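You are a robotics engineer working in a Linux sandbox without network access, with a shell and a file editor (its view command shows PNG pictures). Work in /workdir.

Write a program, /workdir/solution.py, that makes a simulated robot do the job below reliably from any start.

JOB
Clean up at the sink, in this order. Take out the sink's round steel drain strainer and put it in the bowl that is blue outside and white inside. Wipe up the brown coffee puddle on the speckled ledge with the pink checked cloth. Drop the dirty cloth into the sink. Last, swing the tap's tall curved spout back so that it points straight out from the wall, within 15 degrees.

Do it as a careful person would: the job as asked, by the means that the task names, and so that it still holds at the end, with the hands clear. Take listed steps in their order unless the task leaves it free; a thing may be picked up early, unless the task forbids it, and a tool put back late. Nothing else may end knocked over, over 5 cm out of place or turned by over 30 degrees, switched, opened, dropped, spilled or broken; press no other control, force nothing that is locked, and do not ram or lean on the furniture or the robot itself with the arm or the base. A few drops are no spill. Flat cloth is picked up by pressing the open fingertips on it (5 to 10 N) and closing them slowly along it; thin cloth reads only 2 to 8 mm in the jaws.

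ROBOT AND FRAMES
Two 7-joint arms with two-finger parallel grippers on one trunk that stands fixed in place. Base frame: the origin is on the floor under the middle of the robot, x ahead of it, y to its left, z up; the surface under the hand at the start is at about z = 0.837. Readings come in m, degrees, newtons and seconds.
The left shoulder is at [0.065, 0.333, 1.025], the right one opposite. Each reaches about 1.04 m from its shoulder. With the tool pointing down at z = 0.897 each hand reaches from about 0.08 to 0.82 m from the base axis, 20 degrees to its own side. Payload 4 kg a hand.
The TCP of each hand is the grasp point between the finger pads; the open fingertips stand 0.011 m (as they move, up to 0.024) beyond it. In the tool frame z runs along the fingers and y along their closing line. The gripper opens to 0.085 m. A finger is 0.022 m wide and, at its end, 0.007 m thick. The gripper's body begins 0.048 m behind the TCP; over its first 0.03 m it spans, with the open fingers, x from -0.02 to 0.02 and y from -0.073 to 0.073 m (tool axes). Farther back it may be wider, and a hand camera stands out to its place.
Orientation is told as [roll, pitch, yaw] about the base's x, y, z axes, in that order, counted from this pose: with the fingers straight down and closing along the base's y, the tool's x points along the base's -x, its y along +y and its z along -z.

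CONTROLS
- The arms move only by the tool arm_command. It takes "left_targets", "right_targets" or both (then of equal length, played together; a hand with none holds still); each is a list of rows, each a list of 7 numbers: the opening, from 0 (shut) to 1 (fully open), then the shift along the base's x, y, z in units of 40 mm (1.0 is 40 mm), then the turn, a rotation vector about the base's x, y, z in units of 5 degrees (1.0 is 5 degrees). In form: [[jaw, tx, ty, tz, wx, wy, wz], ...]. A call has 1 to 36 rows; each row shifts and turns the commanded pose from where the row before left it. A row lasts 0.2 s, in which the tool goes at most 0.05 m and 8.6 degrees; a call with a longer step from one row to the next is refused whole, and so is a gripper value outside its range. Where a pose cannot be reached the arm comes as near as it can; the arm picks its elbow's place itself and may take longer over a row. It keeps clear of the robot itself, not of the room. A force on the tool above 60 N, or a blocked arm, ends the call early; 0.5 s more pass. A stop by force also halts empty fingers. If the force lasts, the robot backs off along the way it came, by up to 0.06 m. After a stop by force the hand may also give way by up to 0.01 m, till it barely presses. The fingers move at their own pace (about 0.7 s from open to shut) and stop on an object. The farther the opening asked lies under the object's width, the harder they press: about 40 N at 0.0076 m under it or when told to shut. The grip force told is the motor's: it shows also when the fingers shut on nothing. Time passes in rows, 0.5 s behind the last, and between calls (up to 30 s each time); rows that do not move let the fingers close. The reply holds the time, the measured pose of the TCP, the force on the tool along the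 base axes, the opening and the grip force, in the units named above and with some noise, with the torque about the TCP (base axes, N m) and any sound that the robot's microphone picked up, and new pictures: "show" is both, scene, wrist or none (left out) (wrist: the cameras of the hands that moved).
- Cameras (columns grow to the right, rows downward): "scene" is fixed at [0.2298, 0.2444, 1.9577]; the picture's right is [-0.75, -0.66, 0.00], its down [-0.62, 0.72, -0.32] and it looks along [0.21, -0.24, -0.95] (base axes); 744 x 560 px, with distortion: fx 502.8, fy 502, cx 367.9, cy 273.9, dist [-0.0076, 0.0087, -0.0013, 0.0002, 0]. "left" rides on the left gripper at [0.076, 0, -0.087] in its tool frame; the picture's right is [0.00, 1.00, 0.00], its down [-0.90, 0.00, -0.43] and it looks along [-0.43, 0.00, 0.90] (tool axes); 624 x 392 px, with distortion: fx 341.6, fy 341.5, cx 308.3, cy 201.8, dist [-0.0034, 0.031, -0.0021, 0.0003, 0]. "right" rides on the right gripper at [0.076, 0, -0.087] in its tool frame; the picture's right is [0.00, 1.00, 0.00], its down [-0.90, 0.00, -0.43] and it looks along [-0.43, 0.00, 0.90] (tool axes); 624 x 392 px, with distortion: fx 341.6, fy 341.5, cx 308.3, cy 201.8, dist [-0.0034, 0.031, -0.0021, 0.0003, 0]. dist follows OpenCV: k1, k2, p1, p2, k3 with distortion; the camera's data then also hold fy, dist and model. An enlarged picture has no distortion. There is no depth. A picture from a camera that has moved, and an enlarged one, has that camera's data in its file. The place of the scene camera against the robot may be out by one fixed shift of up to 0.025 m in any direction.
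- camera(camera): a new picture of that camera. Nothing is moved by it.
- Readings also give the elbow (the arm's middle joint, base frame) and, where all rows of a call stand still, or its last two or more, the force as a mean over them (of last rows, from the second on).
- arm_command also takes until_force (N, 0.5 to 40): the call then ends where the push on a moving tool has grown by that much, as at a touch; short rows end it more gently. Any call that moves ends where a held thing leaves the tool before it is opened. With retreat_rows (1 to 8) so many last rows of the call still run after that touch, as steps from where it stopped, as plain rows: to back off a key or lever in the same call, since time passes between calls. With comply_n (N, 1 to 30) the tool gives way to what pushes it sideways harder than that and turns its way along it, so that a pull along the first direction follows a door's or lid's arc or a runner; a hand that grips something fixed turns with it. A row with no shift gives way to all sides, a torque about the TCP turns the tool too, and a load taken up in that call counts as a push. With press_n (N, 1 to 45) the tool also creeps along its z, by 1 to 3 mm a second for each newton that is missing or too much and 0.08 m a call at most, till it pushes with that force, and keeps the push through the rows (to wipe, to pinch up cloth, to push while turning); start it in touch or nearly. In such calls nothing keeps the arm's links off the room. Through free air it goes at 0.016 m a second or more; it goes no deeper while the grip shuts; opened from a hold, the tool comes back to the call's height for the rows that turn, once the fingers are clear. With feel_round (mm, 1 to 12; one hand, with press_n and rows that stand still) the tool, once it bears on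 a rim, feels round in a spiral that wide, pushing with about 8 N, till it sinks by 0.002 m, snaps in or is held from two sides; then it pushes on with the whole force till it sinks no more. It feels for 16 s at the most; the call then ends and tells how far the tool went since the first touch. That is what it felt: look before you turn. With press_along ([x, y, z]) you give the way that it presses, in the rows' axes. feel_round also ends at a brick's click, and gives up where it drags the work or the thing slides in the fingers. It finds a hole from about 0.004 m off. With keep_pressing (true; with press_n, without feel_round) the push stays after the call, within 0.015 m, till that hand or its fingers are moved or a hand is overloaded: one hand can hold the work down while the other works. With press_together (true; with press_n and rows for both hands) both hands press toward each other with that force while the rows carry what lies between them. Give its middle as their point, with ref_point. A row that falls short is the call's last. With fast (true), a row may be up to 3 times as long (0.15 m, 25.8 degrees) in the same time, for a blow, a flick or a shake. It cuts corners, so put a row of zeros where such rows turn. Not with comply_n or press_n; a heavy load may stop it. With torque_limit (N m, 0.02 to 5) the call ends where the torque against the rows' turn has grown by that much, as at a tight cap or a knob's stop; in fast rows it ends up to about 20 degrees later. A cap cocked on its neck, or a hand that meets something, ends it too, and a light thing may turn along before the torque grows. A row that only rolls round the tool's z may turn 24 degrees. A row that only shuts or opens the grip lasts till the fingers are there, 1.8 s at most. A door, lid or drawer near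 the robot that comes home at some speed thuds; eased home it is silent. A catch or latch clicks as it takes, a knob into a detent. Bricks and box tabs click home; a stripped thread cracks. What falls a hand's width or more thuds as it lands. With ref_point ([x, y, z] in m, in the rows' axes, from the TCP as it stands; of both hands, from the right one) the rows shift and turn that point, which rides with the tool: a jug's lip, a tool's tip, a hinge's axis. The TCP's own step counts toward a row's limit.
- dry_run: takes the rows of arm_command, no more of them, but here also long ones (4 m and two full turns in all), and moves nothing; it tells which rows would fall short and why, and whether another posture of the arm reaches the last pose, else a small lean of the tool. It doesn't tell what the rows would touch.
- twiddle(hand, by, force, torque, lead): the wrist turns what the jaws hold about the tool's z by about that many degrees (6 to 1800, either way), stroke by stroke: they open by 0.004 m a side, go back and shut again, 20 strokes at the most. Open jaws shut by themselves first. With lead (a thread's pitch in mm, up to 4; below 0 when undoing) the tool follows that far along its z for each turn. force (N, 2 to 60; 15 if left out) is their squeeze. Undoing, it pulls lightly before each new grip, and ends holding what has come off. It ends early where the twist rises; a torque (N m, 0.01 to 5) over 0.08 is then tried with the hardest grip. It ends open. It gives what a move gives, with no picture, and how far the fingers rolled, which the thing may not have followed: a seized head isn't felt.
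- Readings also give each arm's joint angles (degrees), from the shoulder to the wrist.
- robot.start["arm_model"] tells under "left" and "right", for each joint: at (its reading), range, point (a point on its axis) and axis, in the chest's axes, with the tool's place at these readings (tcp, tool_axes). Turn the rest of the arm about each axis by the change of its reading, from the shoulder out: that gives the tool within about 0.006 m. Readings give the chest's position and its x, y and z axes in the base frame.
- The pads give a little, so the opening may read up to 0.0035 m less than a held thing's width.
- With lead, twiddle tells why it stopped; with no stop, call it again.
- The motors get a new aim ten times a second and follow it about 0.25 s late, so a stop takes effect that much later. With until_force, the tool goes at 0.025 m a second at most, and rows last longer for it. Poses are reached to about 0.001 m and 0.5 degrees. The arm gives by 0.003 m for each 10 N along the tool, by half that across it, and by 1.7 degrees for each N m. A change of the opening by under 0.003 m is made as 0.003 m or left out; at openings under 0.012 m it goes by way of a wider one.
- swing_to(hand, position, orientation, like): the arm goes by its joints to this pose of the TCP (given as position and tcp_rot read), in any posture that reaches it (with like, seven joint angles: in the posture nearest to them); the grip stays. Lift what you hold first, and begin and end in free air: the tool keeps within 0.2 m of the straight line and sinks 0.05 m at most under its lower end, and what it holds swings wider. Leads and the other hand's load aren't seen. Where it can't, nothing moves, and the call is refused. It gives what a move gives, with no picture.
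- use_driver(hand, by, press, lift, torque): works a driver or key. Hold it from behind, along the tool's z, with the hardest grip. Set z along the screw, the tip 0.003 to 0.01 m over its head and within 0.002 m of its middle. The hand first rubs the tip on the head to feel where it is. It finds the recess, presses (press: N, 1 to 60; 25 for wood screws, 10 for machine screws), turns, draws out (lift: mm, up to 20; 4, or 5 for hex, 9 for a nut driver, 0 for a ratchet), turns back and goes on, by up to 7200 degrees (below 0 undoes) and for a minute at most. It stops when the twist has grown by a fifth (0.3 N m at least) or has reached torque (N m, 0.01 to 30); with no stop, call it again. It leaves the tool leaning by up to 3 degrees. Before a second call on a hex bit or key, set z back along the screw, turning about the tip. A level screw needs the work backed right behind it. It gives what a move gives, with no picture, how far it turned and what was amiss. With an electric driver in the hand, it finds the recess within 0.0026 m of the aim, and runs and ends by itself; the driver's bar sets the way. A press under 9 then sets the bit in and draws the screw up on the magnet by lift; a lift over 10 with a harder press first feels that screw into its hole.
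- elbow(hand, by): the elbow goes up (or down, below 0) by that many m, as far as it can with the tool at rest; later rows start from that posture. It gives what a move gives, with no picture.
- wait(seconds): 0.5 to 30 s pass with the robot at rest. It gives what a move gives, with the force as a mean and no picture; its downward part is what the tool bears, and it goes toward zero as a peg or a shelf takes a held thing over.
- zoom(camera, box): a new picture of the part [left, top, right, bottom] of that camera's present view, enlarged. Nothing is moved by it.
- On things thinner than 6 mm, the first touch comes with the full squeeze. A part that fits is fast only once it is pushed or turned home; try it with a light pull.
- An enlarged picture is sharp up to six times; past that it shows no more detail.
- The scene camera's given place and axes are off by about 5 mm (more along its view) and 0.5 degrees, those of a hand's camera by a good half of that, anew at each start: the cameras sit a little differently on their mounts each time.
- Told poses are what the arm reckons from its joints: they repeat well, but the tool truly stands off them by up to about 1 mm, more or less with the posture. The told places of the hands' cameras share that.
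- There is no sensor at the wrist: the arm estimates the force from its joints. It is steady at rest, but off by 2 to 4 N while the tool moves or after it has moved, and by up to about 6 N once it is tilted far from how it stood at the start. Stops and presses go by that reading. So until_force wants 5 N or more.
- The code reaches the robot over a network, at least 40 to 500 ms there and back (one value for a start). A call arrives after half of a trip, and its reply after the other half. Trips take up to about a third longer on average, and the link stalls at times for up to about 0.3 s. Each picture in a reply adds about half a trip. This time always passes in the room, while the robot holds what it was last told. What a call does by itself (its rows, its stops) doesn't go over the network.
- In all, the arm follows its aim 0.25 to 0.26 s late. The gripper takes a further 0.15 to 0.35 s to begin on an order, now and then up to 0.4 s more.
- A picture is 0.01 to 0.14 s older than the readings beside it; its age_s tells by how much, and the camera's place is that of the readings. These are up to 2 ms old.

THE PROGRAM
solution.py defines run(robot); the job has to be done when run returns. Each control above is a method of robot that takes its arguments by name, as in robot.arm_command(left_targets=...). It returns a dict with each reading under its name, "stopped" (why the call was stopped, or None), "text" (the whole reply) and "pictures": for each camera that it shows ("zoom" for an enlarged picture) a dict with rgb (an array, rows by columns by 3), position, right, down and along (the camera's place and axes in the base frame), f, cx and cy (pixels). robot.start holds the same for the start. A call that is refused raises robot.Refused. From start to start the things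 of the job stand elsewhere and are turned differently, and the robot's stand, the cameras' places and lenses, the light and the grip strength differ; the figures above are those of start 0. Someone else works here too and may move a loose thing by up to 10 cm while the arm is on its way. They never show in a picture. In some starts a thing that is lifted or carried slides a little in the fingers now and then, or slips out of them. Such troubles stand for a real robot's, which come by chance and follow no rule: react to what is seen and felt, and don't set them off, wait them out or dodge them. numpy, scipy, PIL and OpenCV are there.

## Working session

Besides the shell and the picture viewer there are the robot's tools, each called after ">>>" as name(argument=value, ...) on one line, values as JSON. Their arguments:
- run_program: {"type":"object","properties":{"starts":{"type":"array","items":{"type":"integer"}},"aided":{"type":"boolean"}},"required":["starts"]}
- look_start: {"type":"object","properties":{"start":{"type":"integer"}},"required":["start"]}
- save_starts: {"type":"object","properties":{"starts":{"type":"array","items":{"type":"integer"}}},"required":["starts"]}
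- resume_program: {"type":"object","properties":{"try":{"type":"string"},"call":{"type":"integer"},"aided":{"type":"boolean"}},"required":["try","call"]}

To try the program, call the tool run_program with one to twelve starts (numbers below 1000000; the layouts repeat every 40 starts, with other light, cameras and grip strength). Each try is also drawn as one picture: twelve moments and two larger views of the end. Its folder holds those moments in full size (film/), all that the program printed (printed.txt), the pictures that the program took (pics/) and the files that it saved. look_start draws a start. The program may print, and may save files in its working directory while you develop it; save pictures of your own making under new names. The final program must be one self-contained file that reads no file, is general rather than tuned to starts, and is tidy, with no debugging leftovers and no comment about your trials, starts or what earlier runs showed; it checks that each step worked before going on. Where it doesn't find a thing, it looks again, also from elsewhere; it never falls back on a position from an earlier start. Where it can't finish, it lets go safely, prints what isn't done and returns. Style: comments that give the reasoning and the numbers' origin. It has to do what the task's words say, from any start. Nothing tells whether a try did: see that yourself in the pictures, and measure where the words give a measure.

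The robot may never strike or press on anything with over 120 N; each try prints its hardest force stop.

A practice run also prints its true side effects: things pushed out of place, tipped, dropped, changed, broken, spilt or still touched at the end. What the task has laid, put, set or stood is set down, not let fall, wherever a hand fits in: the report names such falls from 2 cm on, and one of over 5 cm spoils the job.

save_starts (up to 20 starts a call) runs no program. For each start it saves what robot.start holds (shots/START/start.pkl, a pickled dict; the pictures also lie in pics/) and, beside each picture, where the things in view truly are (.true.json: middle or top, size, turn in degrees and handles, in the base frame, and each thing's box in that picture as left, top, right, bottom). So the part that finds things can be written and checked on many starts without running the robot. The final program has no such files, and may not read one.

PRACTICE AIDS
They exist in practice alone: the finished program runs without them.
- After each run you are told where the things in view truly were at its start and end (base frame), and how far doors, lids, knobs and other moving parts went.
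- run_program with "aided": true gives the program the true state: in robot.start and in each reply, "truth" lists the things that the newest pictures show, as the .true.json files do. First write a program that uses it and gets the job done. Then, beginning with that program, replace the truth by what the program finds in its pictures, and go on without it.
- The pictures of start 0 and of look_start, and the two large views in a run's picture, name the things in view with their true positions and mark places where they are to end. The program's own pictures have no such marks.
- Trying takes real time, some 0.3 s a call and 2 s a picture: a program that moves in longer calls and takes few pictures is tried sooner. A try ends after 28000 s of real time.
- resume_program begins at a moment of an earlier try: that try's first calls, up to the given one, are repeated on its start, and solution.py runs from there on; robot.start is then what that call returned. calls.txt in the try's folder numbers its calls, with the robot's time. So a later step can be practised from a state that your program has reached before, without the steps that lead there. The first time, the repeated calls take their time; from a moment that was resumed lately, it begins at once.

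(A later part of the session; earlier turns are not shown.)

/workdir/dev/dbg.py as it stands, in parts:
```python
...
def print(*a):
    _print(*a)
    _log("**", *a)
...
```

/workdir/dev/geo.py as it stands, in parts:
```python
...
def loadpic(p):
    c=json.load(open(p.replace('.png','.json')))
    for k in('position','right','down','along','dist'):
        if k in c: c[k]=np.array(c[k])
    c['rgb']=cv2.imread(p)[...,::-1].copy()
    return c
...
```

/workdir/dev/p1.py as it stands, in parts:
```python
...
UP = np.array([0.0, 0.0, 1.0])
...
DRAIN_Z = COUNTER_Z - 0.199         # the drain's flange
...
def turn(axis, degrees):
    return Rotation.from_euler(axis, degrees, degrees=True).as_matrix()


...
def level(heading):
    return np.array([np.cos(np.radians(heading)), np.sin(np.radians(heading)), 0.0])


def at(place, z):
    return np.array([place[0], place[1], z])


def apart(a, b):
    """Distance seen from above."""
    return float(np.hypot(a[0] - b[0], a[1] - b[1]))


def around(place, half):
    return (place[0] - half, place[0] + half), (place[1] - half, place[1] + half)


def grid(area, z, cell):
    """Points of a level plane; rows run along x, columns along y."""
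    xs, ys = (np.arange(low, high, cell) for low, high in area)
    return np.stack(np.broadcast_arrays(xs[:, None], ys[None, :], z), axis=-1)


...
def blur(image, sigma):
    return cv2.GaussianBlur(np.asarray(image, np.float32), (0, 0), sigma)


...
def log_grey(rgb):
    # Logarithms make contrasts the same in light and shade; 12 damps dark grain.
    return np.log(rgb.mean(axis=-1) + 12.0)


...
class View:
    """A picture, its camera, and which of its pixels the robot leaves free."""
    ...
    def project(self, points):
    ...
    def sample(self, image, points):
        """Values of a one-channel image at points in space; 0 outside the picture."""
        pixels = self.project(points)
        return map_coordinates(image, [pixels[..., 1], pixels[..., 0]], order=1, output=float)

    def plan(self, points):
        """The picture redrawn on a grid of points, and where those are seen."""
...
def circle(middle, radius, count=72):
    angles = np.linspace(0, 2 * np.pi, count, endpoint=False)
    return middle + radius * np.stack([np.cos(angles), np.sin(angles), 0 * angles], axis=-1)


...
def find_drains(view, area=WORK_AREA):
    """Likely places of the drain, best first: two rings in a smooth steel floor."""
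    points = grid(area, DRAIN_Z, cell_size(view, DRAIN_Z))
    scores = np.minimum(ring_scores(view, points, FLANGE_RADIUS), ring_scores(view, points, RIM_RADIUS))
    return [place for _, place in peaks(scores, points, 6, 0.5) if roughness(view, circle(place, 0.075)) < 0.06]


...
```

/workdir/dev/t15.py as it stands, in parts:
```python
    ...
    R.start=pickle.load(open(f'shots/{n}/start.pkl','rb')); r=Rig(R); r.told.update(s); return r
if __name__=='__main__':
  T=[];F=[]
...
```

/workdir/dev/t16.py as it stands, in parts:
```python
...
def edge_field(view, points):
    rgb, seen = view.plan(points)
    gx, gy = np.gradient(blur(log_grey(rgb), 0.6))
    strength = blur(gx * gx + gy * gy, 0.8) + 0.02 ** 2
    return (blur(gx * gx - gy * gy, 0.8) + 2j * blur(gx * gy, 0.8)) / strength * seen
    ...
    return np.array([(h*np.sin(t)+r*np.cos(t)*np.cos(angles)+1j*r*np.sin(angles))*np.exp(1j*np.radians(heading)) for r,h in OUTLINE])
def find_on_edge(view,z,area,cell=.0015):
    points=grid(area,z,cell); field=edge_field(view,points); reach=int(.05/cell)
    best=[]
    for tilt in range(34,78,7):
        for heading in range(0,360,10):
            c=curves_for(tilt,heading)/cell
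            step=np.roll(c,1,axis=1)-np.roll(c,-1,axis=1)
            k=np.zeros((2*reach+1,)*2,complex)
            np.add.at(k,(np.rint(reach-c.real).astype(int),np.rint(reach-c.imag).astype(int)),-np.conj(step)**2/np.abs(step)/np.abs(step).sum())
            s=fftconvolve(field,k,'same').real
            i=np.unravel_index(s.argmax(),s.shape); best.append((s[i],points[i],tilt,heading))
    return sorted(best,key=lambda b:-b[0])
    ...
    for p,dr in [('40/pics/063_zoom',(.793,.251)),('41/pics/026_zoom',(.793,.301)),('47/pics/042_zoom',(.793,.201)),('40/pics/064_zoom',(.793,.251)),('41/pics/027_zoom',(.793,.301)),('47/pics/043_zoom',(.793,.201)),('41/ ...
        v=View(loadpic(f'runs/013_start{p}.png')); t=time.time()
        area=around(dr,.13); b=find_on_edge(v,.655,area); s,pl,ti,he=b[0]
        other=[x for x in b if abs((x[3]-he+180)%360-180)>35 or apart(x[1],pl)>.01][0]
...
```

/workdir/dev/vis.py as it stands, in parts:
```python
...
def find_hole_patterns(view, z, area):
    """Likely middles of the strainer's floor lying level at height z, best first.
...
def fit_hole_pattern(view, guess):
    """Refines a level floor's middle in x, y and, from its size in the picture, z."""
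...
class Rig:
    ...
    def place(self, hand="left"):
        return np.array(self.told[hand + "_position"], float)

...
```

View /workdir/dev/a.jpg

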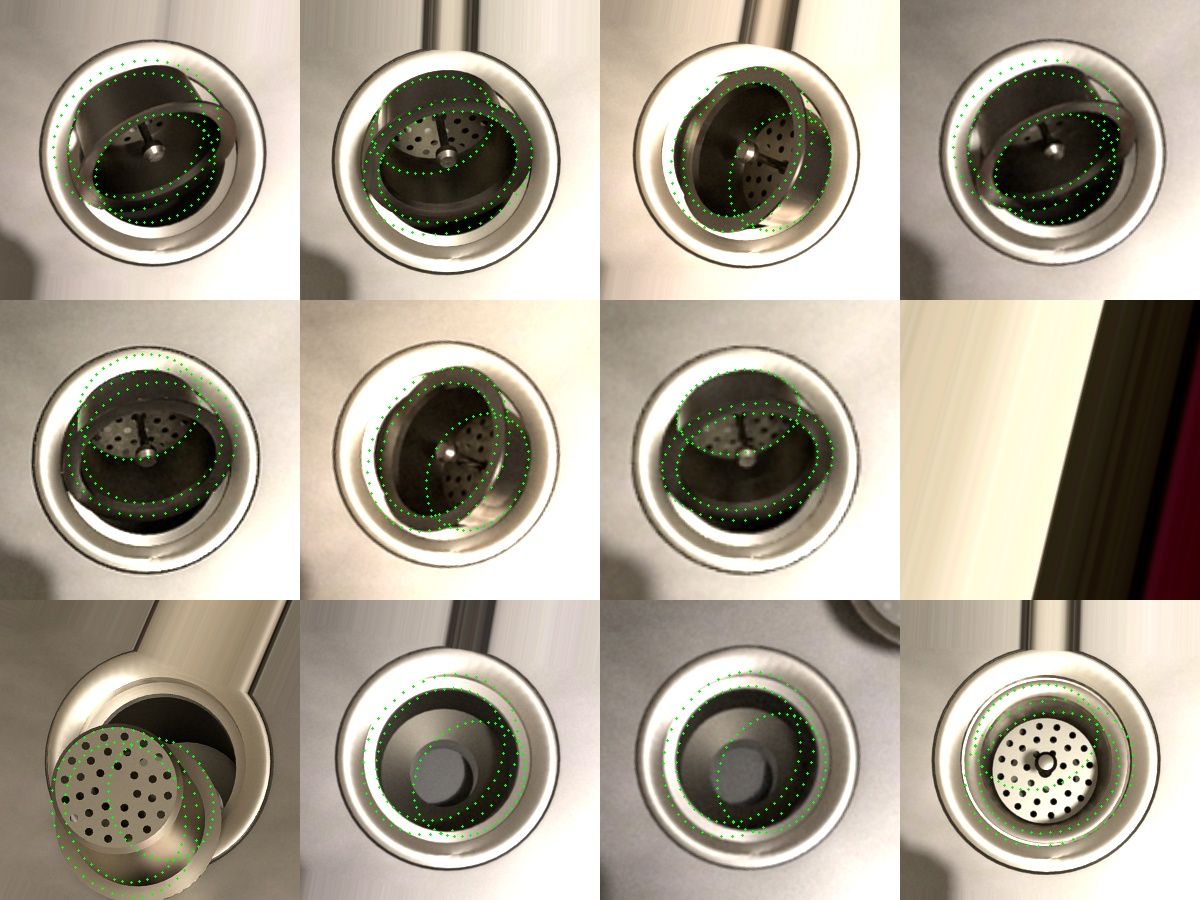

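```bash
cd /workdir; python3 - <<'E'
s=open('dev/t16.py').read()
s=s.replace("def find_on_edge(view,z,area,cell=.0015):\n    points=grid(area,z,cell); field=edge_field(view,points); reach=int(.05/cell)",
'''CELL=float(sys.argv[1]) if len(sys.argv)>1 else .001
POW=float(sys.argv[2]) if len(sys.argv)>2 else 4
def find_on_edge(view,z,area,drain,cell=CELL):
    points=grid(area,z,cell); field=edge_field(view,points); reach=int(.05/cell)
    d=np.array([*drain,DRAIN_Z]); d=view.origin+(d-view.origin)*(z-view.origin[2])/(d[2]-view.origin[2])
    out=(points-d)@[1,1j,0]
    along=np.cos(np.angle(field*np.conj(out)**2))
    field=field*np.where(np.abs(out)<.062,1-np.maximum(along,0)**POW,1)''')
s=s.replace("find_on_edge(v,.655,area)","find_on_edge(v,.655,area,find_drains(v,around(dr,.08))[0][:2] if find_drains(v,around(dr,.08)) else dr)").replace("range(34,78,7)","range(36,78,6)").replace("around(dr,.13)","around(dr,.10)")
open('dev/t16.py','w').write(s)
E
python3 dev/t16.py .0015 4 | cut -c1-110;  python3 dev/t16.py .001 4
```

```text
40/pics/063_zoom 0.342 [0.807 0.252 0.655] 66 200 | next 0.329 [0.778 0.244 0.655] (60, 20) 0.3
41/pics/026_zoom 0.251 [0.736 0.345 0.655] 72 140 | next 0.245 [0.742 0.35  0.655] (72, 320) 0.2
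47/pics/042_zoom 0.263 [0.798 0.215 0.655] 54 250 | next 0.263 [0.787 0.19  0.655] (54, 70) 0.2
40/pics/064_zoom 0.353 [0.807 0.252 0.655] 66 200 | next 0.35 [0.778 0.244 0.655] (60, 20) 0.2
41/pics/027_zoom 0.313 [0.742 0.368 0.655] 66 140 | next 0.259 [0.72  0.389 0.655] (36, 200) 0.2
47/pics/043_zoom 0.348 [0.742 0.281 0.655] 66 120 | next 0.323 [0.736 0.275 0.655] (66, 300) 0.2
41/pics/025_left 0.309 [0.742 0.368 0.655] 66 140 | next 0.267 [0.712 0.386 0.655] (60, 340) 0.2
41/pics/034_left 0.0 [0.693 0.201 0.655] 36 0 | next 0.0 [0.693 0.201 0.655] (36, 40) 0.2
42/pics/041_zoom 0.295 [0.81  0.311 0.655] 36 210 | next 0.276 [0.812 0.305 0.655] (36, 100) 0.2
45/pics/026_zoom 0.202 [0.793 0.211 0.655] 66 30 | next 0.175 [0.744 0.283 0.655] (66, 140) 0.2
45/pics/027_zoom 0.363 [0.874 0.131 0.655] 36 310 | next 0.356 [0.741 0.281 0.655] (66, 120) 0.2
41/pics/010_zoom 0.223 [0.745 0.371 0.655] 66 160 | next 0.21 [0.747 0.368 0.655] (66, 330) 0.2
40/pics/063_zoom 0.343 [0.777 0.242 0.655] 60 30 | next 0.325 [0.806 0.252 0.655] (60, 200) 0.8
41/pics/026_zoom 0.244 [0.798 0.304 0.655] 48 190 | next 0.208 [0.743 0.37  0.655] (66, 160) 0.8
47/pics/042_zoom 0.273 [0.787 0.193 0.655] 48 70 | next 0.262 [0.797 0.216 0.655] (54, 250) 0.7
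40/pics/064_zoom 0.357 [0.777 0.242 0.655] 60 30 | next 0.347 [0.806 0.254 0.655] (60, 200) 0.6
41/pics/027_zoom 0.289 [0.743 0.367 0.655] 66 140 | next 0.232 [0.719 0.387 0.655] (66, 320) 0.7
47/pics/043_zoom 0.296 [0.743 0.283 0.655] 66 130 | next 0.289 [0.788 0.193 0.655] (48, 70) 0.7
41/pics/025_left 0.283 [0.742 0.367 0.655] 66 140 | next 0.245 [0.741 0.377 0.655] (60, 160) 0.8
41/pics/034_left 0.0 [0.693 0.201 0.655] 36 0 | next 0.0 [0.693 0.201 0.655] (36, 40) 0.6
42/pics/041_zoom 0.309 [0.812 0.31  0.655] 36 210 | next 0.29 [0.808 0.312 0.655] (36, 330) 0.5
45/pics/026_zoom 0.186 [0.794 0.21  0.655] 66 30 | next 0.156 [0.741 0.282 0.655] (66, 130) 0.7
45/pics/027_zoom 0.347 [0.876 0.129 0.655] 42 310 | next 0.309 [0.858 0.138 0.655] (66, 330) 0.5
41/pics/010_zoom 0.211 [0.744 0.369 0.655] 66 160 | next 0.195 [0.746 0.367 0.655] (66, 330) 0.7
```

View /workdir/dev/a.jpg

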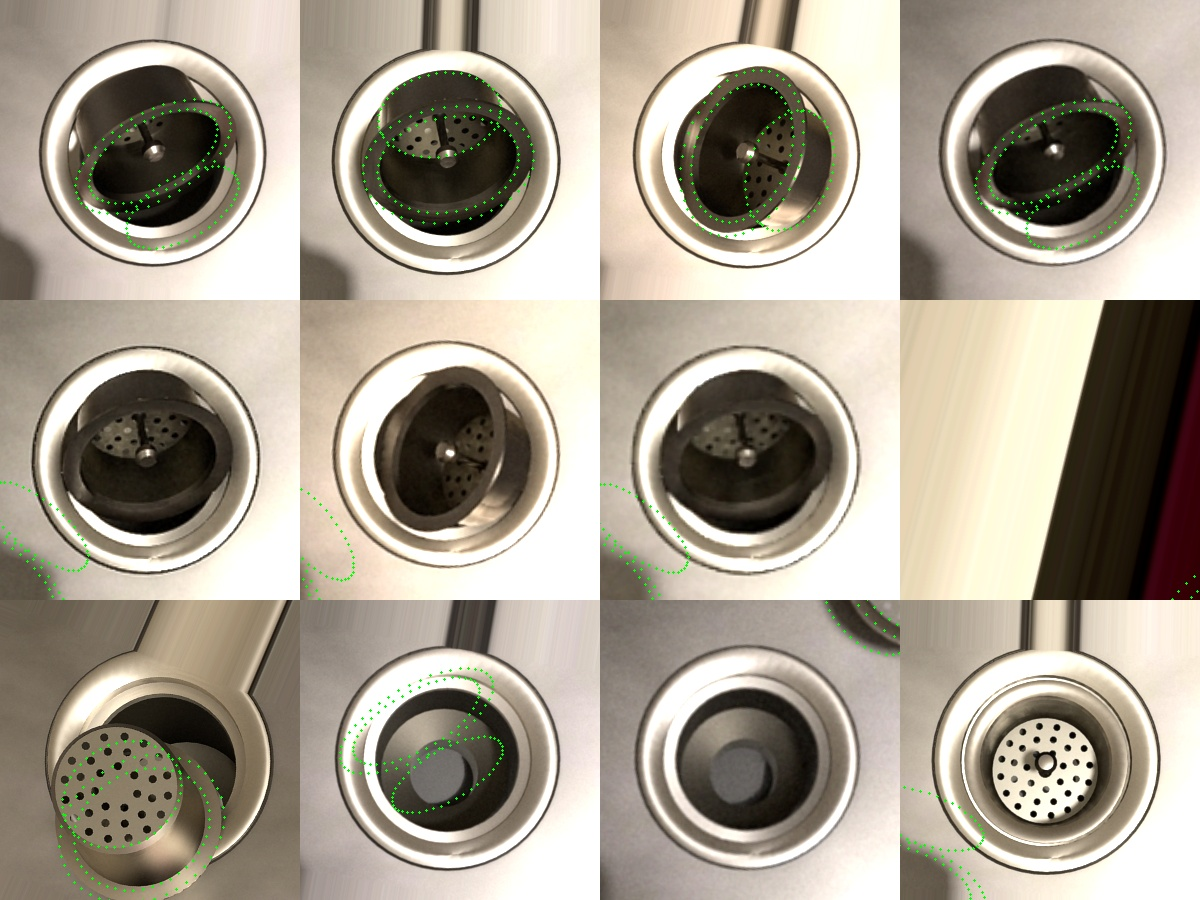

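```bash
cd /workdir; cat > dev/t17.py <<'E'
import sys; sys.path.insert(0,'dev')
from t15 import *
def edge_field(rgb):
    gx, gy = np.gradient(blur(log_grey(rgb), 0.6))
    strength = blur(gx * gx + gy * gy, 0.8) + 0.02 ** 2
    return (blur(gx * gx - gy * gy, 0.8) + 2j * blur(gx * gy, 0.8)) / strength
def fit_on_edge(view, drain, show=None):
    field = edge_field(view.rgb)
    hub = view.project(drain) @ [1j, 1]
    fits=[]
    for heading in range(0,360,6):
      for tilt in range(36,85,6):
       for off in (.007,.010):
        axes = turn("z", heading) @ turn("y", tilt)
        middle = at(drain, DRAIN_Z + 0.009) - off * level(heading)
        rims = middle + np.array([circle(0.017 * UP, r, 48) for r in (0.043, 0.0355)]) @ axes.T
        px = view.project(rims) @ [1j, 1]
        run = np.exp(2j * np.angle(np.roll(px, 1, axis=1) - np.roll(px, -1, axis=1)))
        votes = -(view.sample(field.real, rims) * run.real + view.sample(field.imag, rims) * run.imag)
        drainish = -np.real(np.exp(2j*np.angle(px-hub)) * np.conj(run))
        w = 1 - drainish
        fits.append((float((votes * w).sum() / w.sum()), heading, tilt, off, rims))
    return sorted(fits,key=lambda f:-f[0])
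if __name__=='__main__':
    ims=[]
    for p,dr in [('40/pics/062_left',(.793,.251)),('41/pics/025_left',(.793,.301)),('47/pics/041_left',(.793,.201)),('40/pics/067_left',(.793,.251)),('41/pics/029_left',(.793,.301)),('47/pics/045_left',(.793,.201)),('42/pics/040_left',(.843,.301)),('44/pics/025_left',(.793,.201)),('46/pics/026_left',(.793,.251)),('45/pics/025_left',(.793,.201)),('43/pics/026_left',(.793,.201)),('41/pics/009_left',(.793,.301))]:
        v=View(loadpic(f'runs/013_start{p}.png'))
        d=find_drains(v,around(dr,.08)); d=d[0] if d else at(dr,DRAIN_Z)
        b=fit_on_edge(v,d); other=[x for x in b if abs((x[1]-b[0][1]+180)%360-180)>35][0]
        print(p,d.round(3),np.round(b[0][:4],3),'| next',np.round(other[:4],3))
        c=v.project(d); S=3; M=np.array([[S,0,150-S*c[0]],[0,S,150-S*c[1]]]); im=cv2.warpAffine(np.clip(v.rgb[...,::-1]*1.6,0,255).astype(np.uint8),M,(300,300),flags=cv2.INTER_CUBIC)
        for q in v.project(b[0][4]).reshape(-1,2): cv2.circle(im,tuple(int(x) for x in M@[*q,1]),1,(0,255,0),-1)
        ims.append(im)
    cv2.imwrite('dev/a.jpg',np.vstack([np.hstack(ims[i:i+4]) for i in range(0,12,4)]))
E
time python3 dev/t17.py
```

```text
40/pics/062_left [0.795 0.254 0.638] [6.93e-01 2.04e+02 6.60e+01 7.00e-03] | next [6.17e-01 1.20e+02 3.60e+01 1.00e-02]
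41/pics/025_left [0.795 0.303 0.638] [7.17e-01 1.92e+02 3.60e+01 7.00e-03] | next [6.64e-01 1.20e+02 3.60e+01 1.00e-02]
47/pics/041_left [0.793 0.198 0.638] [7.73e-01 8.40e+01 5.40e+01 7.00e-03] | next [7.35e-01 2.10e+02 3.60e+01 7.00e-03]
40/pics/067_left [0.795 0.254 0.638] [6.87e-01 2.04e+02 6.60e+01 7.00e-03] | next [6.33e-01 1.20e+02 3.60e+01 1.00e-02]
41/pics/029_left [0.795 0.303 0.638] [7.29e-01 1.86e+02 3.60e+01 7.00e-03] | next [6.59e-01 1.20e+02 3.60e+01 1.00e-02]
47/pics/045_left [0.795 0.197 0.638] [7.29e-01 2.16e+02 3.60e+01 7.00e-03] | next [6.98e-01 8.40e+01 5.40e+01 7.00e-03]
42/pics/040_left [0.834 0.301 0.638] [5.83e-01 2.10e+02 6.60e+01 7.00e-03] | next [4.46e-01 2.46e+02 3.60e+01 7.00e-03]
44/pics/025_left [0.795 0.198 0.638] [8.72e-01 1.20e+02 3.60e+01 7.00e-03] | next [8.46e-01 1.80e+02 3.60e+01 1.00e-02]
46/pics/026_left [0.788 0.245 0.638] [8.01e-01 1.08e+02 3.60e+01 7.00e-03] | next [7.57e-01 2.58e+02 3.60e+01 1.00e-02]
45/pics/025_left [0.791 0.203 0.638] [8.68e-01 1.74e+02 3.60e+01 7.00e-03] | next [8.49e-01 2.10e+02 3.60e+01 7.00e-03]
43/pics/026_left [0.791 0.204 0.638] [7.95e-01 1.98e+02 6.60e+01 7.00e-03] | next [6.05e-01 2.34e+02 5.40e+01 7.00e-03]
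41/pics/009_left [0.792 0.302 0.638] [8.42e-01 1.80e+02 3.60e+01 7.00e-03] | next [7.81e-01 2.16e+02 4.20e+01 7.00e-03]
real	0m3.314s
user	0m3.426s
sys	0m0.080s
```

```bash
cd /workdir; python3 - <<'E'
s=open('dev/t17.py').read()
s=s.replace('''    hub = view.project(drain) @ [1j, 1]
''','''    hub = view.project(drain) @ [1j, 1]
    rows, cols = np.indices(field.shape)
    field = field - np.abs(field) * np.exp(2j * np.angle(rows + 1j * cols - hub))
''').replace('''        w = 1 - drainish
        fits.append((float((votes * w).sum() / w.sum())''','''        w = 1 - drainish
        fits.append((float(votes.mean()) if MODE==0 else float((votes*w).sum()/np.sqrt((w*w).sum()*w.size))''').replace("def edge_field","MODE=int(sys.argv[1])\nnp.set_printoptions(suppress=True)\ndef edge_field")
open('dev/t17.py','w').write(s)
E
python3 dev/t17.py 1; python3 dev/t17.py 0
```

```text
40/pics/062_left [0.795 0.254 0.638] [ 0.769 24.    84.     0.01 ] | next [  0.411 204.     78.      0.01 ]
41/pics/025_left [0.795 0.303 0.638] [ 0.445 12.    78.     0.007] | next [  0.303 192.     84.      0.007]
47/pics/041_left [0.793 0.198 0.638] [  0.467 246.     84.      0.01 ] | next [ 0.38 42.   84.    0.01]
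40/pics/067_left [0.795 0.254 0.638] [ 0.742 24.    78.     0.01 ] | next [  0.448 204.     78.      0.01 ]
41/pics/029_left [0.795 0.303 0.638] [ 0.417 12.    78.     0.007] | next [  0.368 192.     84.      0.007]
47/pics/045_left [0.795 0.197 0.638] [  0.473 246.     84.      0.01 ] | next [ 0.374 42.    84.     0.01 ]
42/pics/040_left [0.834 0.301 0.638] [  0.527 312.     84.      0.007] | next [  0.378 126.     84.      0.01 ]
44/pics/025_left [0.795 0.198 0.638] [ 0.329  0.    72.     0.01 ] | next [  0.318 282.     84.      0.007]
46/pics/026_left [0.788 0.245 0.638] [  0.417 288.     84.      0.01 ] | next [  0.322 102.     84.      0.01 ]
45/pics/025_left [0.791 0.203 0.638] [  0.248 270.     84.      0.01 ] | next [  0.229 234.     84.      0.01 ]
43/pics/026_left [0.791 0.204 0.638] [ 0.35 30.   72.    0.01] | next [  0.325 108.     78.      0.01 ]
41/pics/009_left [0.792 0.302 0.638] [ 0.286  6.    84.     0.01 ] | next [  0.248 330.     72.      0.01 ]
40/pics/062_left [0.795 0.254 0.638] [ 0.665 24.    84.     0.01 ] | next [  0.301 204.     84.      0.007]
41/pics/025_left [0.795 0.303 0.638] [ 0.279 12.    66.     0.007] | next [  0.177 192.     84.      0.007]
47/pics/041_left [0.793 0.198 0.638] [  0.369 246.     84.      0.01 ] | next [ 0.32 42.   84.    0.01]
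40/pics/067_left [0.795 0.254 0.638] [ 0.633 24.    84.     0.01 ] | next [  0.354 204.     84.      0.007]
41/pics/029_left [0.795 0.303 0.638] [ 0.269  6.    66.     0.01 ] | next [  0.241 192.     84.      0.007]
47/pics/045_left [0.795 0.197 0.638] [  0.369 246.     84.      0.01 ] | next [ 0.303 42.    84.     0.01 ]
42/pics/040_left [0.834 0.301 0.638] [  0.539 312.     84.      0.007] | next [  0.282 126.     84.      0.01 ]
44/pics/025_left [0.795 0.198 0.638] [  0.256 330.     78.      0.01 ] | next [  0.25 294.    84.     0.01]
46/pics/026_left [0.788 0.245 0.638] [  0.358 258.     84.      0.01 ] | next [ 0.266 54.    84.     0.007]
45/pics/025_left [0.791 0.203 0.638] [ 0.229 30.    84.     0.01 ] | next [  0.225 270.     84.      0.01 ]
43/pics/026_left [0.791 0.204 0.638] [ 0.32  72.    66.     0.007] | next [  0.235 108.     78.      0.01 ]
41/pics/009_left [0.792 0.302 0.638] [ 0.257  6.    84.     0.01 ] | next [ 0.199 84.    84.     0.01 ]
```

```bash
cd /workdir; cat > dev/t18.py <<'E'
import sys; sys.path.insert(0,'dev')
from t15 import *
np.set_printoptions(suppress=True)
def grain(view, place, radius):
    points = grid(around(place, radius), place[2], 0.001)
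    rgb, seen = view.plan(points)
    gx, gy = np.gradient(blur(log_grey(rgb), 0.6))
    strength = blur(gx * gx + gy * gy, 0.8) + 0.02 ** 2
    f=(blur(gx * gx - gy * gy, 0.8) + 2j * blur(gx * gy, 0.8)) / strength*seen
    m=f[np.linalg.norm(points-place,axis=-1)<radius].mean()
    return round(abs(m),2), round(np.degrees(np.angle(m))/2)
for p,dr in [('40/pics/062_left',(.793,.251)),('40/pics/063_zoom',(.793,.251)),('41/pics/025_left',(.793,.301)),('41/pics/026_zoom',(.793,.301)),('47/pics/041_left',(.793,.201)),('47/pics/042_zoom',(.793,.201)),('42/pics/040_left',(.843,.301)),('44/pics/025_left',(.793,.201)),('46/pics/026_left',(.793,.251)),('45/pics/025_left',(.793,.201)),('45/pics/026_zoom',(.793,.201)),('40/pics/044_left',(.793,.251)),('41/pics/009_left',(.793,.301))]:
    v=View(loadpic(f'runs/013_start{p}.png'))
    print(p,[grain(v,at(np.add(dr,o),.655),r) for r in(.022,.028,.034) for o in ((0,0),(.003,-.002))])
E
python3 dev/t18.py
```

```text
40/pics/062_left [(np.float32(0.22), 35), (np.float32(0.19), 32), (np.float32(0.29), 33), (np.float32(0.26), 31), (np.float32(0.23), 34), (np.float32(0.23), 34)]
40/pics/063_zoom [(np.float32(0.09), 26), (np.float32(0.06), 21), (np.float32(0.15), 28), (np.float32(0.11), 29), (np.float32(0.13), 32), (np.float32(0.11), 33)]
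41/pics/025_left [(np.float32(0.07), 26), (np.float32(0.11), 18), (np.float32(0.11), 15), (np.float32(0.07), 10), (np.float32(0.12), 14), (np.float32(0.08), 10)]
41/pics/026_zoom [(np.float32(0.02), 17), (np.float32(0.05), 11), (np.float32(0.07), -2), (np.float32(0.05), -14), (np.float32(0.05), -2), (np.float32(0.04), -28)]
47/pics/041_left [(np.float32(0.07), 0), (np.float32(0.03), 3), (np.float32(0.13), 67), (np.float32(0.13), 73), (np.float32(0.16), 63), (np.float32(0.13), 64)]
47/pics/042_zoom [(np.float32(0.06), -19), (np.float32(0.03), -23), (np.float32(0.13), 70), (np.float32(0.12), 74), (np.float32(0.15), 68), (np.float32(0.12), 67)]
42/pics/040_left [(np.float32(0.15), -24), (np.float32(0.13), -21), (np.float32(0.11), -14), (np.float32(0.15), -10), (np.float32(0.12), -8), (np.float32(0.16), -10)]
44/pics/025_left [(np.float32(0.01), 81), (np.float32(0.01), 10), (np.float32(0.04), -24), (np.float32(0.03), 1), (np.float32(0.03), -38), (np.float32(0.01), -10)]
46/pics/026_left [(np.float32(0.01), -25), (np.float32(0.05), -3), (np.float32(0.08), 17), (np.float32(0.11), 0), (np.float32(0.07), 13), (np.float32(0.08), 4)]
45/pics/025_left [(np.float32(0.12), 67), (np.float32(0.06), 71), (np.float32(0.05), 48), (np.float32(0.02), 29), (np.float32(0.07), 32), (np.float32(0.04), 10)]
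45/pics/026_zoom [(np.float32(0.08), 73), (np.float32(0.05), 80), (np.float32(0.06), 59), (np.float32(0.02), 59), (np.float32(0.07), 32), (np.float32(0.04), 10)]
40/pics/044_left [(np.float32(0.03), 37), (np.float32(0.05), 52), (np.float32(0.13), 0), (np.float32(0.09), 1), (np.float32(0.13), 0), (np.float32(0.13), -4)]
41/pics/009_left [(np.float32(0.12), -8), (np.float32(0.16), -14), (np.float32(0.09), -6), (np.float32(0.14), -13), (np.float32(0.04), 13), (np.float32(0.07), -12)]
```

```bash
cd /workdir; cat > dev/t19.py <<'E'
import sys; sys.path.insert(0,'dev')
from t15 import *
np.set_printoptions(suppress=True)
def edge_field(rgb):
    gx, gy = np.gradient(blur(log_grey(rgb), 0.6))
    strength = blur(gx * gx + gy * gy, 0.8) + 0.02 ** 2
    return (blur(gx * gx - gy * gy, 0.8) + 2j * blur(gx * gy, 0.8)) / strength
def fit(view, drain, cell, power):
    points = grid(around(drain, 0.06), DRAIN_Z+.019, cell)
    field = edge_field(view.plan(points)[0])
    d=view.origin+(drain-view.origin)*(DRAIN_Z+.019-view.origin[2])/(drain[2]-view.origin[2])
    out=(points-d)@[1,1j,0]
    field*=1-np.maximum(np.cos(np.angle(field/out**2)),0)**power
    angles=np.linspace(0,2*np.pi,120,endpoint=False); reach=int(.048/cell); fits=[]
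    for squash in np.arange(.2,.81,.1):
        for heading in range(0,180,10):
            c=np.outer((.043,.0355),squash*np.cos(angles)+1j*np.sin(angles))*np.exp(1j*np.radians(heading))/cell
            step=np.roll(c,1,axis=1)-np.roll(c,-1,axis=1)
            k=np.zeros((2*reach+1,)*2,complex)
            np.add.at(k,(np.rint(reach-c.real).astype(int),np.rint(reach-c.imag).astype(int)),-np.conj(step)**2/np.abs(step)/np.abs(step).sum())
            fits.append((fftconvolve(field,k,'valid').real.max(),heading,squash))
    fits.sort(reverse=True)
    o=[f for f in fits if abs((f[1]-fits[0][1]+90)%180-90)>30][0]
    return np.round([*fits[0],o[0]],2)
if __name__=='__main__':
  for p,dr in [('40/pics/062_left',(.793,.251)),('40/pics/063_zoom',(.793,.251)),('41/pics/025_left',(.793,.301)),('41/pics/026_zoom',(.793,.301)),('47/pics/041_left',(.793,.201)),('47/pics/042_zoom',(.793,.201)),('42/pics/040_left',(.843,.301)),('44/pics/025_left',(.793,.201)),('46/pics/026_left',(.793,.251)),('45/pics/025_left',(.793,.201)),('45/pics/026_zoom',(.793,.201)),('40/pics/044_left',(.793,.251)),('41/pics/009_left',(.793,.301)),('41/pics/010_zoom',(.793,.301))]:
    v=View(loadpic(f'runs/013_start{p}.png')); d=find_drains(v,around(dr,.08)); d=d[0] if d and apart(d[0],dr)<.005 else at(dr,DRAIN_Z)
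    print(p,*[fit(v,d,c,pw) for c,pw in ((.001,4),(.001,12),(.0006,8))])
E
time python3 dev/t19.py
```

```text
40/pics/062_left [ 0.47 20.    0.4   0.22] [ 0.56 20.    0.5   0.31] [ 0.48 20.    0.5   0.23]
40/pics/063_zoom [ 0.4  30.    0.5   0.23] [ 0.51 30.    0.5   0.27] [ 0.46 30.    0.5   0.22]
41/pics/025_left [ 0.3  10.    0.6   0.19] [ 0.43 10.    0.6   0.29] [ 0.35 10.    0.7   0.21]
41/pics/026_zoom [ 0.29 10.    0.6   0.21] [ 0.44 10.    0.6   0.29] [ 0.4  10.    0.7   0.23]
47/pics/041_left [ 0.4  70.    0.6   0.19] [ 0.54 70.    0.6   0.29] [ 0.47 70.    0.6   0.24]
47/pics/042_zoom [ 0.37 70.    0.6   0.21] [ 0.52 70.    0.6   0.31] [ 0.44 70.    0.6   0.23]
42/pics/040_left [  0.34 170.     0.2    0.27] [  0.33 170.     0.2    0.28] [  0.33 170.     0.2    0.24]
44/pics/025_left [ 0.19 80.    0.8   0.18] [ 0.34 80.    0.8   0.33] [ 0.27 80.    0.8   0.25]
46/pics/026_left [0.16 0.   0.2  0.14] [ 0.25 60.    0.8   0.24] [ 0.2  40.    0.8   0.19]
45/pics/025_left [ 0.19 60.    0.6   0.14] [ 0.25 60.    0.6   0.24] [ 0.2  60.    0.6   0.18]
45/pics/026_zoom [ 0.18 40.    0.3   0.14] [ 0.24 30.    0.8   0.21] [ 0.18 50.    0.7   0.15]
40/pics/044_left [ 0.36 30.    0.2   0.24] [ 0.38 30.    0.2   0.24] [ 0.34 30.    0.2   0.23]
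41/pics/009_left [ 0.19 70.    0.7   0.18] [ 0.34 70.    0.7   0.32] [ 0.29 40.    0.7   0.27]
41/pics/010_zoom [ 0.17 70.    0.8   0.16] [ 0.34 70.    0.8   0.31] [ 0.25 70.    0.7   0.24]
real	0m11.508s
user	0m9.516s
sys	0m2.186s
```

```bash
cd /workdir; grep -A14 DROP runs/013_start45/log.txt | grep -v truth | cut -c1-170; python3 - <<'E'
import sys,time; sys.path.insert(0,'dev')
from t15 import *
np.set_printoptions(suppress=True,precision=3)
for p,c in (('45/pics/025_left',(.79,.2)),('45/pics/027_zoom',(.79,.2)),('43/pics/026_left',(.56,.05)),('40/pics/044_left',(.79,.25))):
    v=View(loadpic(f'runs/013_start{p}.png'))
    for z in (.603,.643,.679,.842,.858,.878):
        t=time.time(); f=find_hole_patterns(v,z,around(c,.22))
        print(p,z,[(round(s,2),q,round(fit_hole_pattern(v,q)[0],2)) for s,q in f[:2]],round(time.time()-t,1))
E
```

```text
** DROP 1 from [0.789 0.203 0.699] row 10 of 27 hand [0.613 0.076 0.98 ] -> [([0.888, 0.116, 0.662], 2)]
** Trying again: the held thing left the tool
  #19 arm_command left n=6 {} t=34.2 p=[0.6819, 0.2249, 0.975] r=[0.2, 19.9, 170.2] q=[10 33  1 77 -1 50  1] F=[-0.7, -1.6, -0.8] gap=0.024 gf=0.1 real=12 
  #20 camera {'camera': 'left'} t=34.2
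  #21 zoom {'camera': 'left', 'box': [257, 67, 357, 170]} t=34.2
     find_hole_patterns -> () [0.0s]
     find_hole_patterns -> () [0.0s]
  #22 zoom {'camera': 'left', 'box': [162, 0, 452, 261]} t=34.2
     find_hole_patterns -> () [0.1s]
     find_hole_patterns -> ((0.310, [0.8802 0.1163 0.643 ])) [0.1s]
     fit_hole_pattern -> (0.331, [0.8825 0.1145 0.6364]) [0.0s]
     find_hole_patterns -> () [0.1s]
     find_hole_patterns -> ((0.385, [0.8807 0.1154 0.643 ])) [0.1s]
45/pics/025_left 0.603 [] 0.1
45/pics/025_left 0.643 [(0.39, array([0.881, 0.116, 0.643]), np.float64(0.4))] 0.1
45/pics/025_left 0.679 [] 0.1
45/pics/025_left 0.842 [] 0.1
45/pics/025_left 0.858 [] 0.1
45/pics/025_left 0.878 [] 0.1
45/pics/027_zoom 0.603 [] 0.1
45/pics/027_zoom 0.643 [(0.31, array([0.88 , 0.116, 0.643]), np.float64(0.33))] 0.1
45/pics/027_zoom 0.679 [] 0.1
45/pics/027_zoom 0.842 [] 0.1
45/pics/027_zoom 0.858 [] 0.1
45/pics/027_zoom 0.878 [] 0.1
43/pics/026_left 0.603 [] 0.1
43/pics/026_left 0.643 [] 0.1
43/pics/026_left 0.679 [] 0.1
43/pics/026_left 0.842 [(0.34, array([0.59 , 0.067, 0.842]), np.float64(0.38))] 0.1
43/pics/026_left 0.858 [(0.32, array([0.586, 0.067, 0.858]), np.float64(0.39))] 0.1
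43/pics/026_left 0.878 [] 0.1
40/pics/044_left 0.603 [] 0.1
40/pics/044_left 0.643 [(0.48, array([0.736, 0.268, 0.643]), np.float64(0.54))] 0.1
40/pics/044_left 0.679 [] 0.1
40/pics/044_left 0.842 [] 0.1
40/pics/044_left 0.858 [] 0.1
40/pics/044_left 0.878 [] 0.1
```

```bash
cd /workdir; for d in runs/012_start*; do echo -n "$d "; awk '/press_n/{f=1} f&&/arm_command left/{match($0,/gap=[0-9.]+/); g=substr($0,RSTART+4,RLENGTH-4); match($0,/p=\[[^]]*\]/); split(substr($0,RSTART+3,RLENGTH-4),p,", "); if (g<0.05) printf "%.1f%s ", g*1000, ($0~/press_n.: 9/ ? "(z" p[3] ")" : "")} /Done: drop/{exit}' $d/log.txt; echo; done; grep -h "text:" runs/01[23]*/log.txt | cut -c1-160 | sed 's/[0-9.]\+/N/g' | sort | uniq -c | sort -rn | head
```

```text
runs/012_start10 16.8 16.8 16.4 16.8 16.8 16.8(z0.8681) 16.8(z0.8679) 16.4 16.4 
runs/012_start14 20.4 19.7 19.7 19.7 19.7 20.1(z0.868) 19.7(z0.868) 19.7 19.7 
runs/012_start15 
runs/012_start18 20.4 19.6 19.6 19.6 19.6 20.0(z0.8679) 20.0(z0.8675) 19.6 19.6 
runs/012_start19 18.5 18.1 18.1 18.5 18.5 18.5(z0.8682) 18.5(z0.868) 18.1 18.1 
runs/012_start21 17.9 17.6 17.6 17.6 17.6 17.6(z0.8675) 17.9(z0.8675) 17.6 17.6 
runs/012_start22 19.2 18.9 18.9 18.9 18.9 18.9(z0.8686) 18.9(z0.8684) 18.9 18.9 
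runs/012_start26 19.2 18.8 18.8 18.8 18.8 18.8(z0.8681) 18.8(z0.8684) 18.8 18.8 
runs/012_start27 16.7 16.3 16.3 16.3 16.3 16.7(z0.8694) 16.3(z0.8695) 16.3 16.3 
runs/012_start30 20.8 20.5 20.5 20.5 20.5 20.8(z0.8675) 20.5(z0.8674) 20.5 20.5 
runs/012_start37 20.7 20.4 20.1 20.4 20.4 20.4(z0.8679) 20.4(z0.8678) 20.1 20.1 
runs/012_start38 19.0 18.7 18.7 18.7 18.7 18.7(z0.8676) 18.7(z0.8678) 18.7 18.7 
      8      text: heard: thud
      1      text: heard: thud, thud
```

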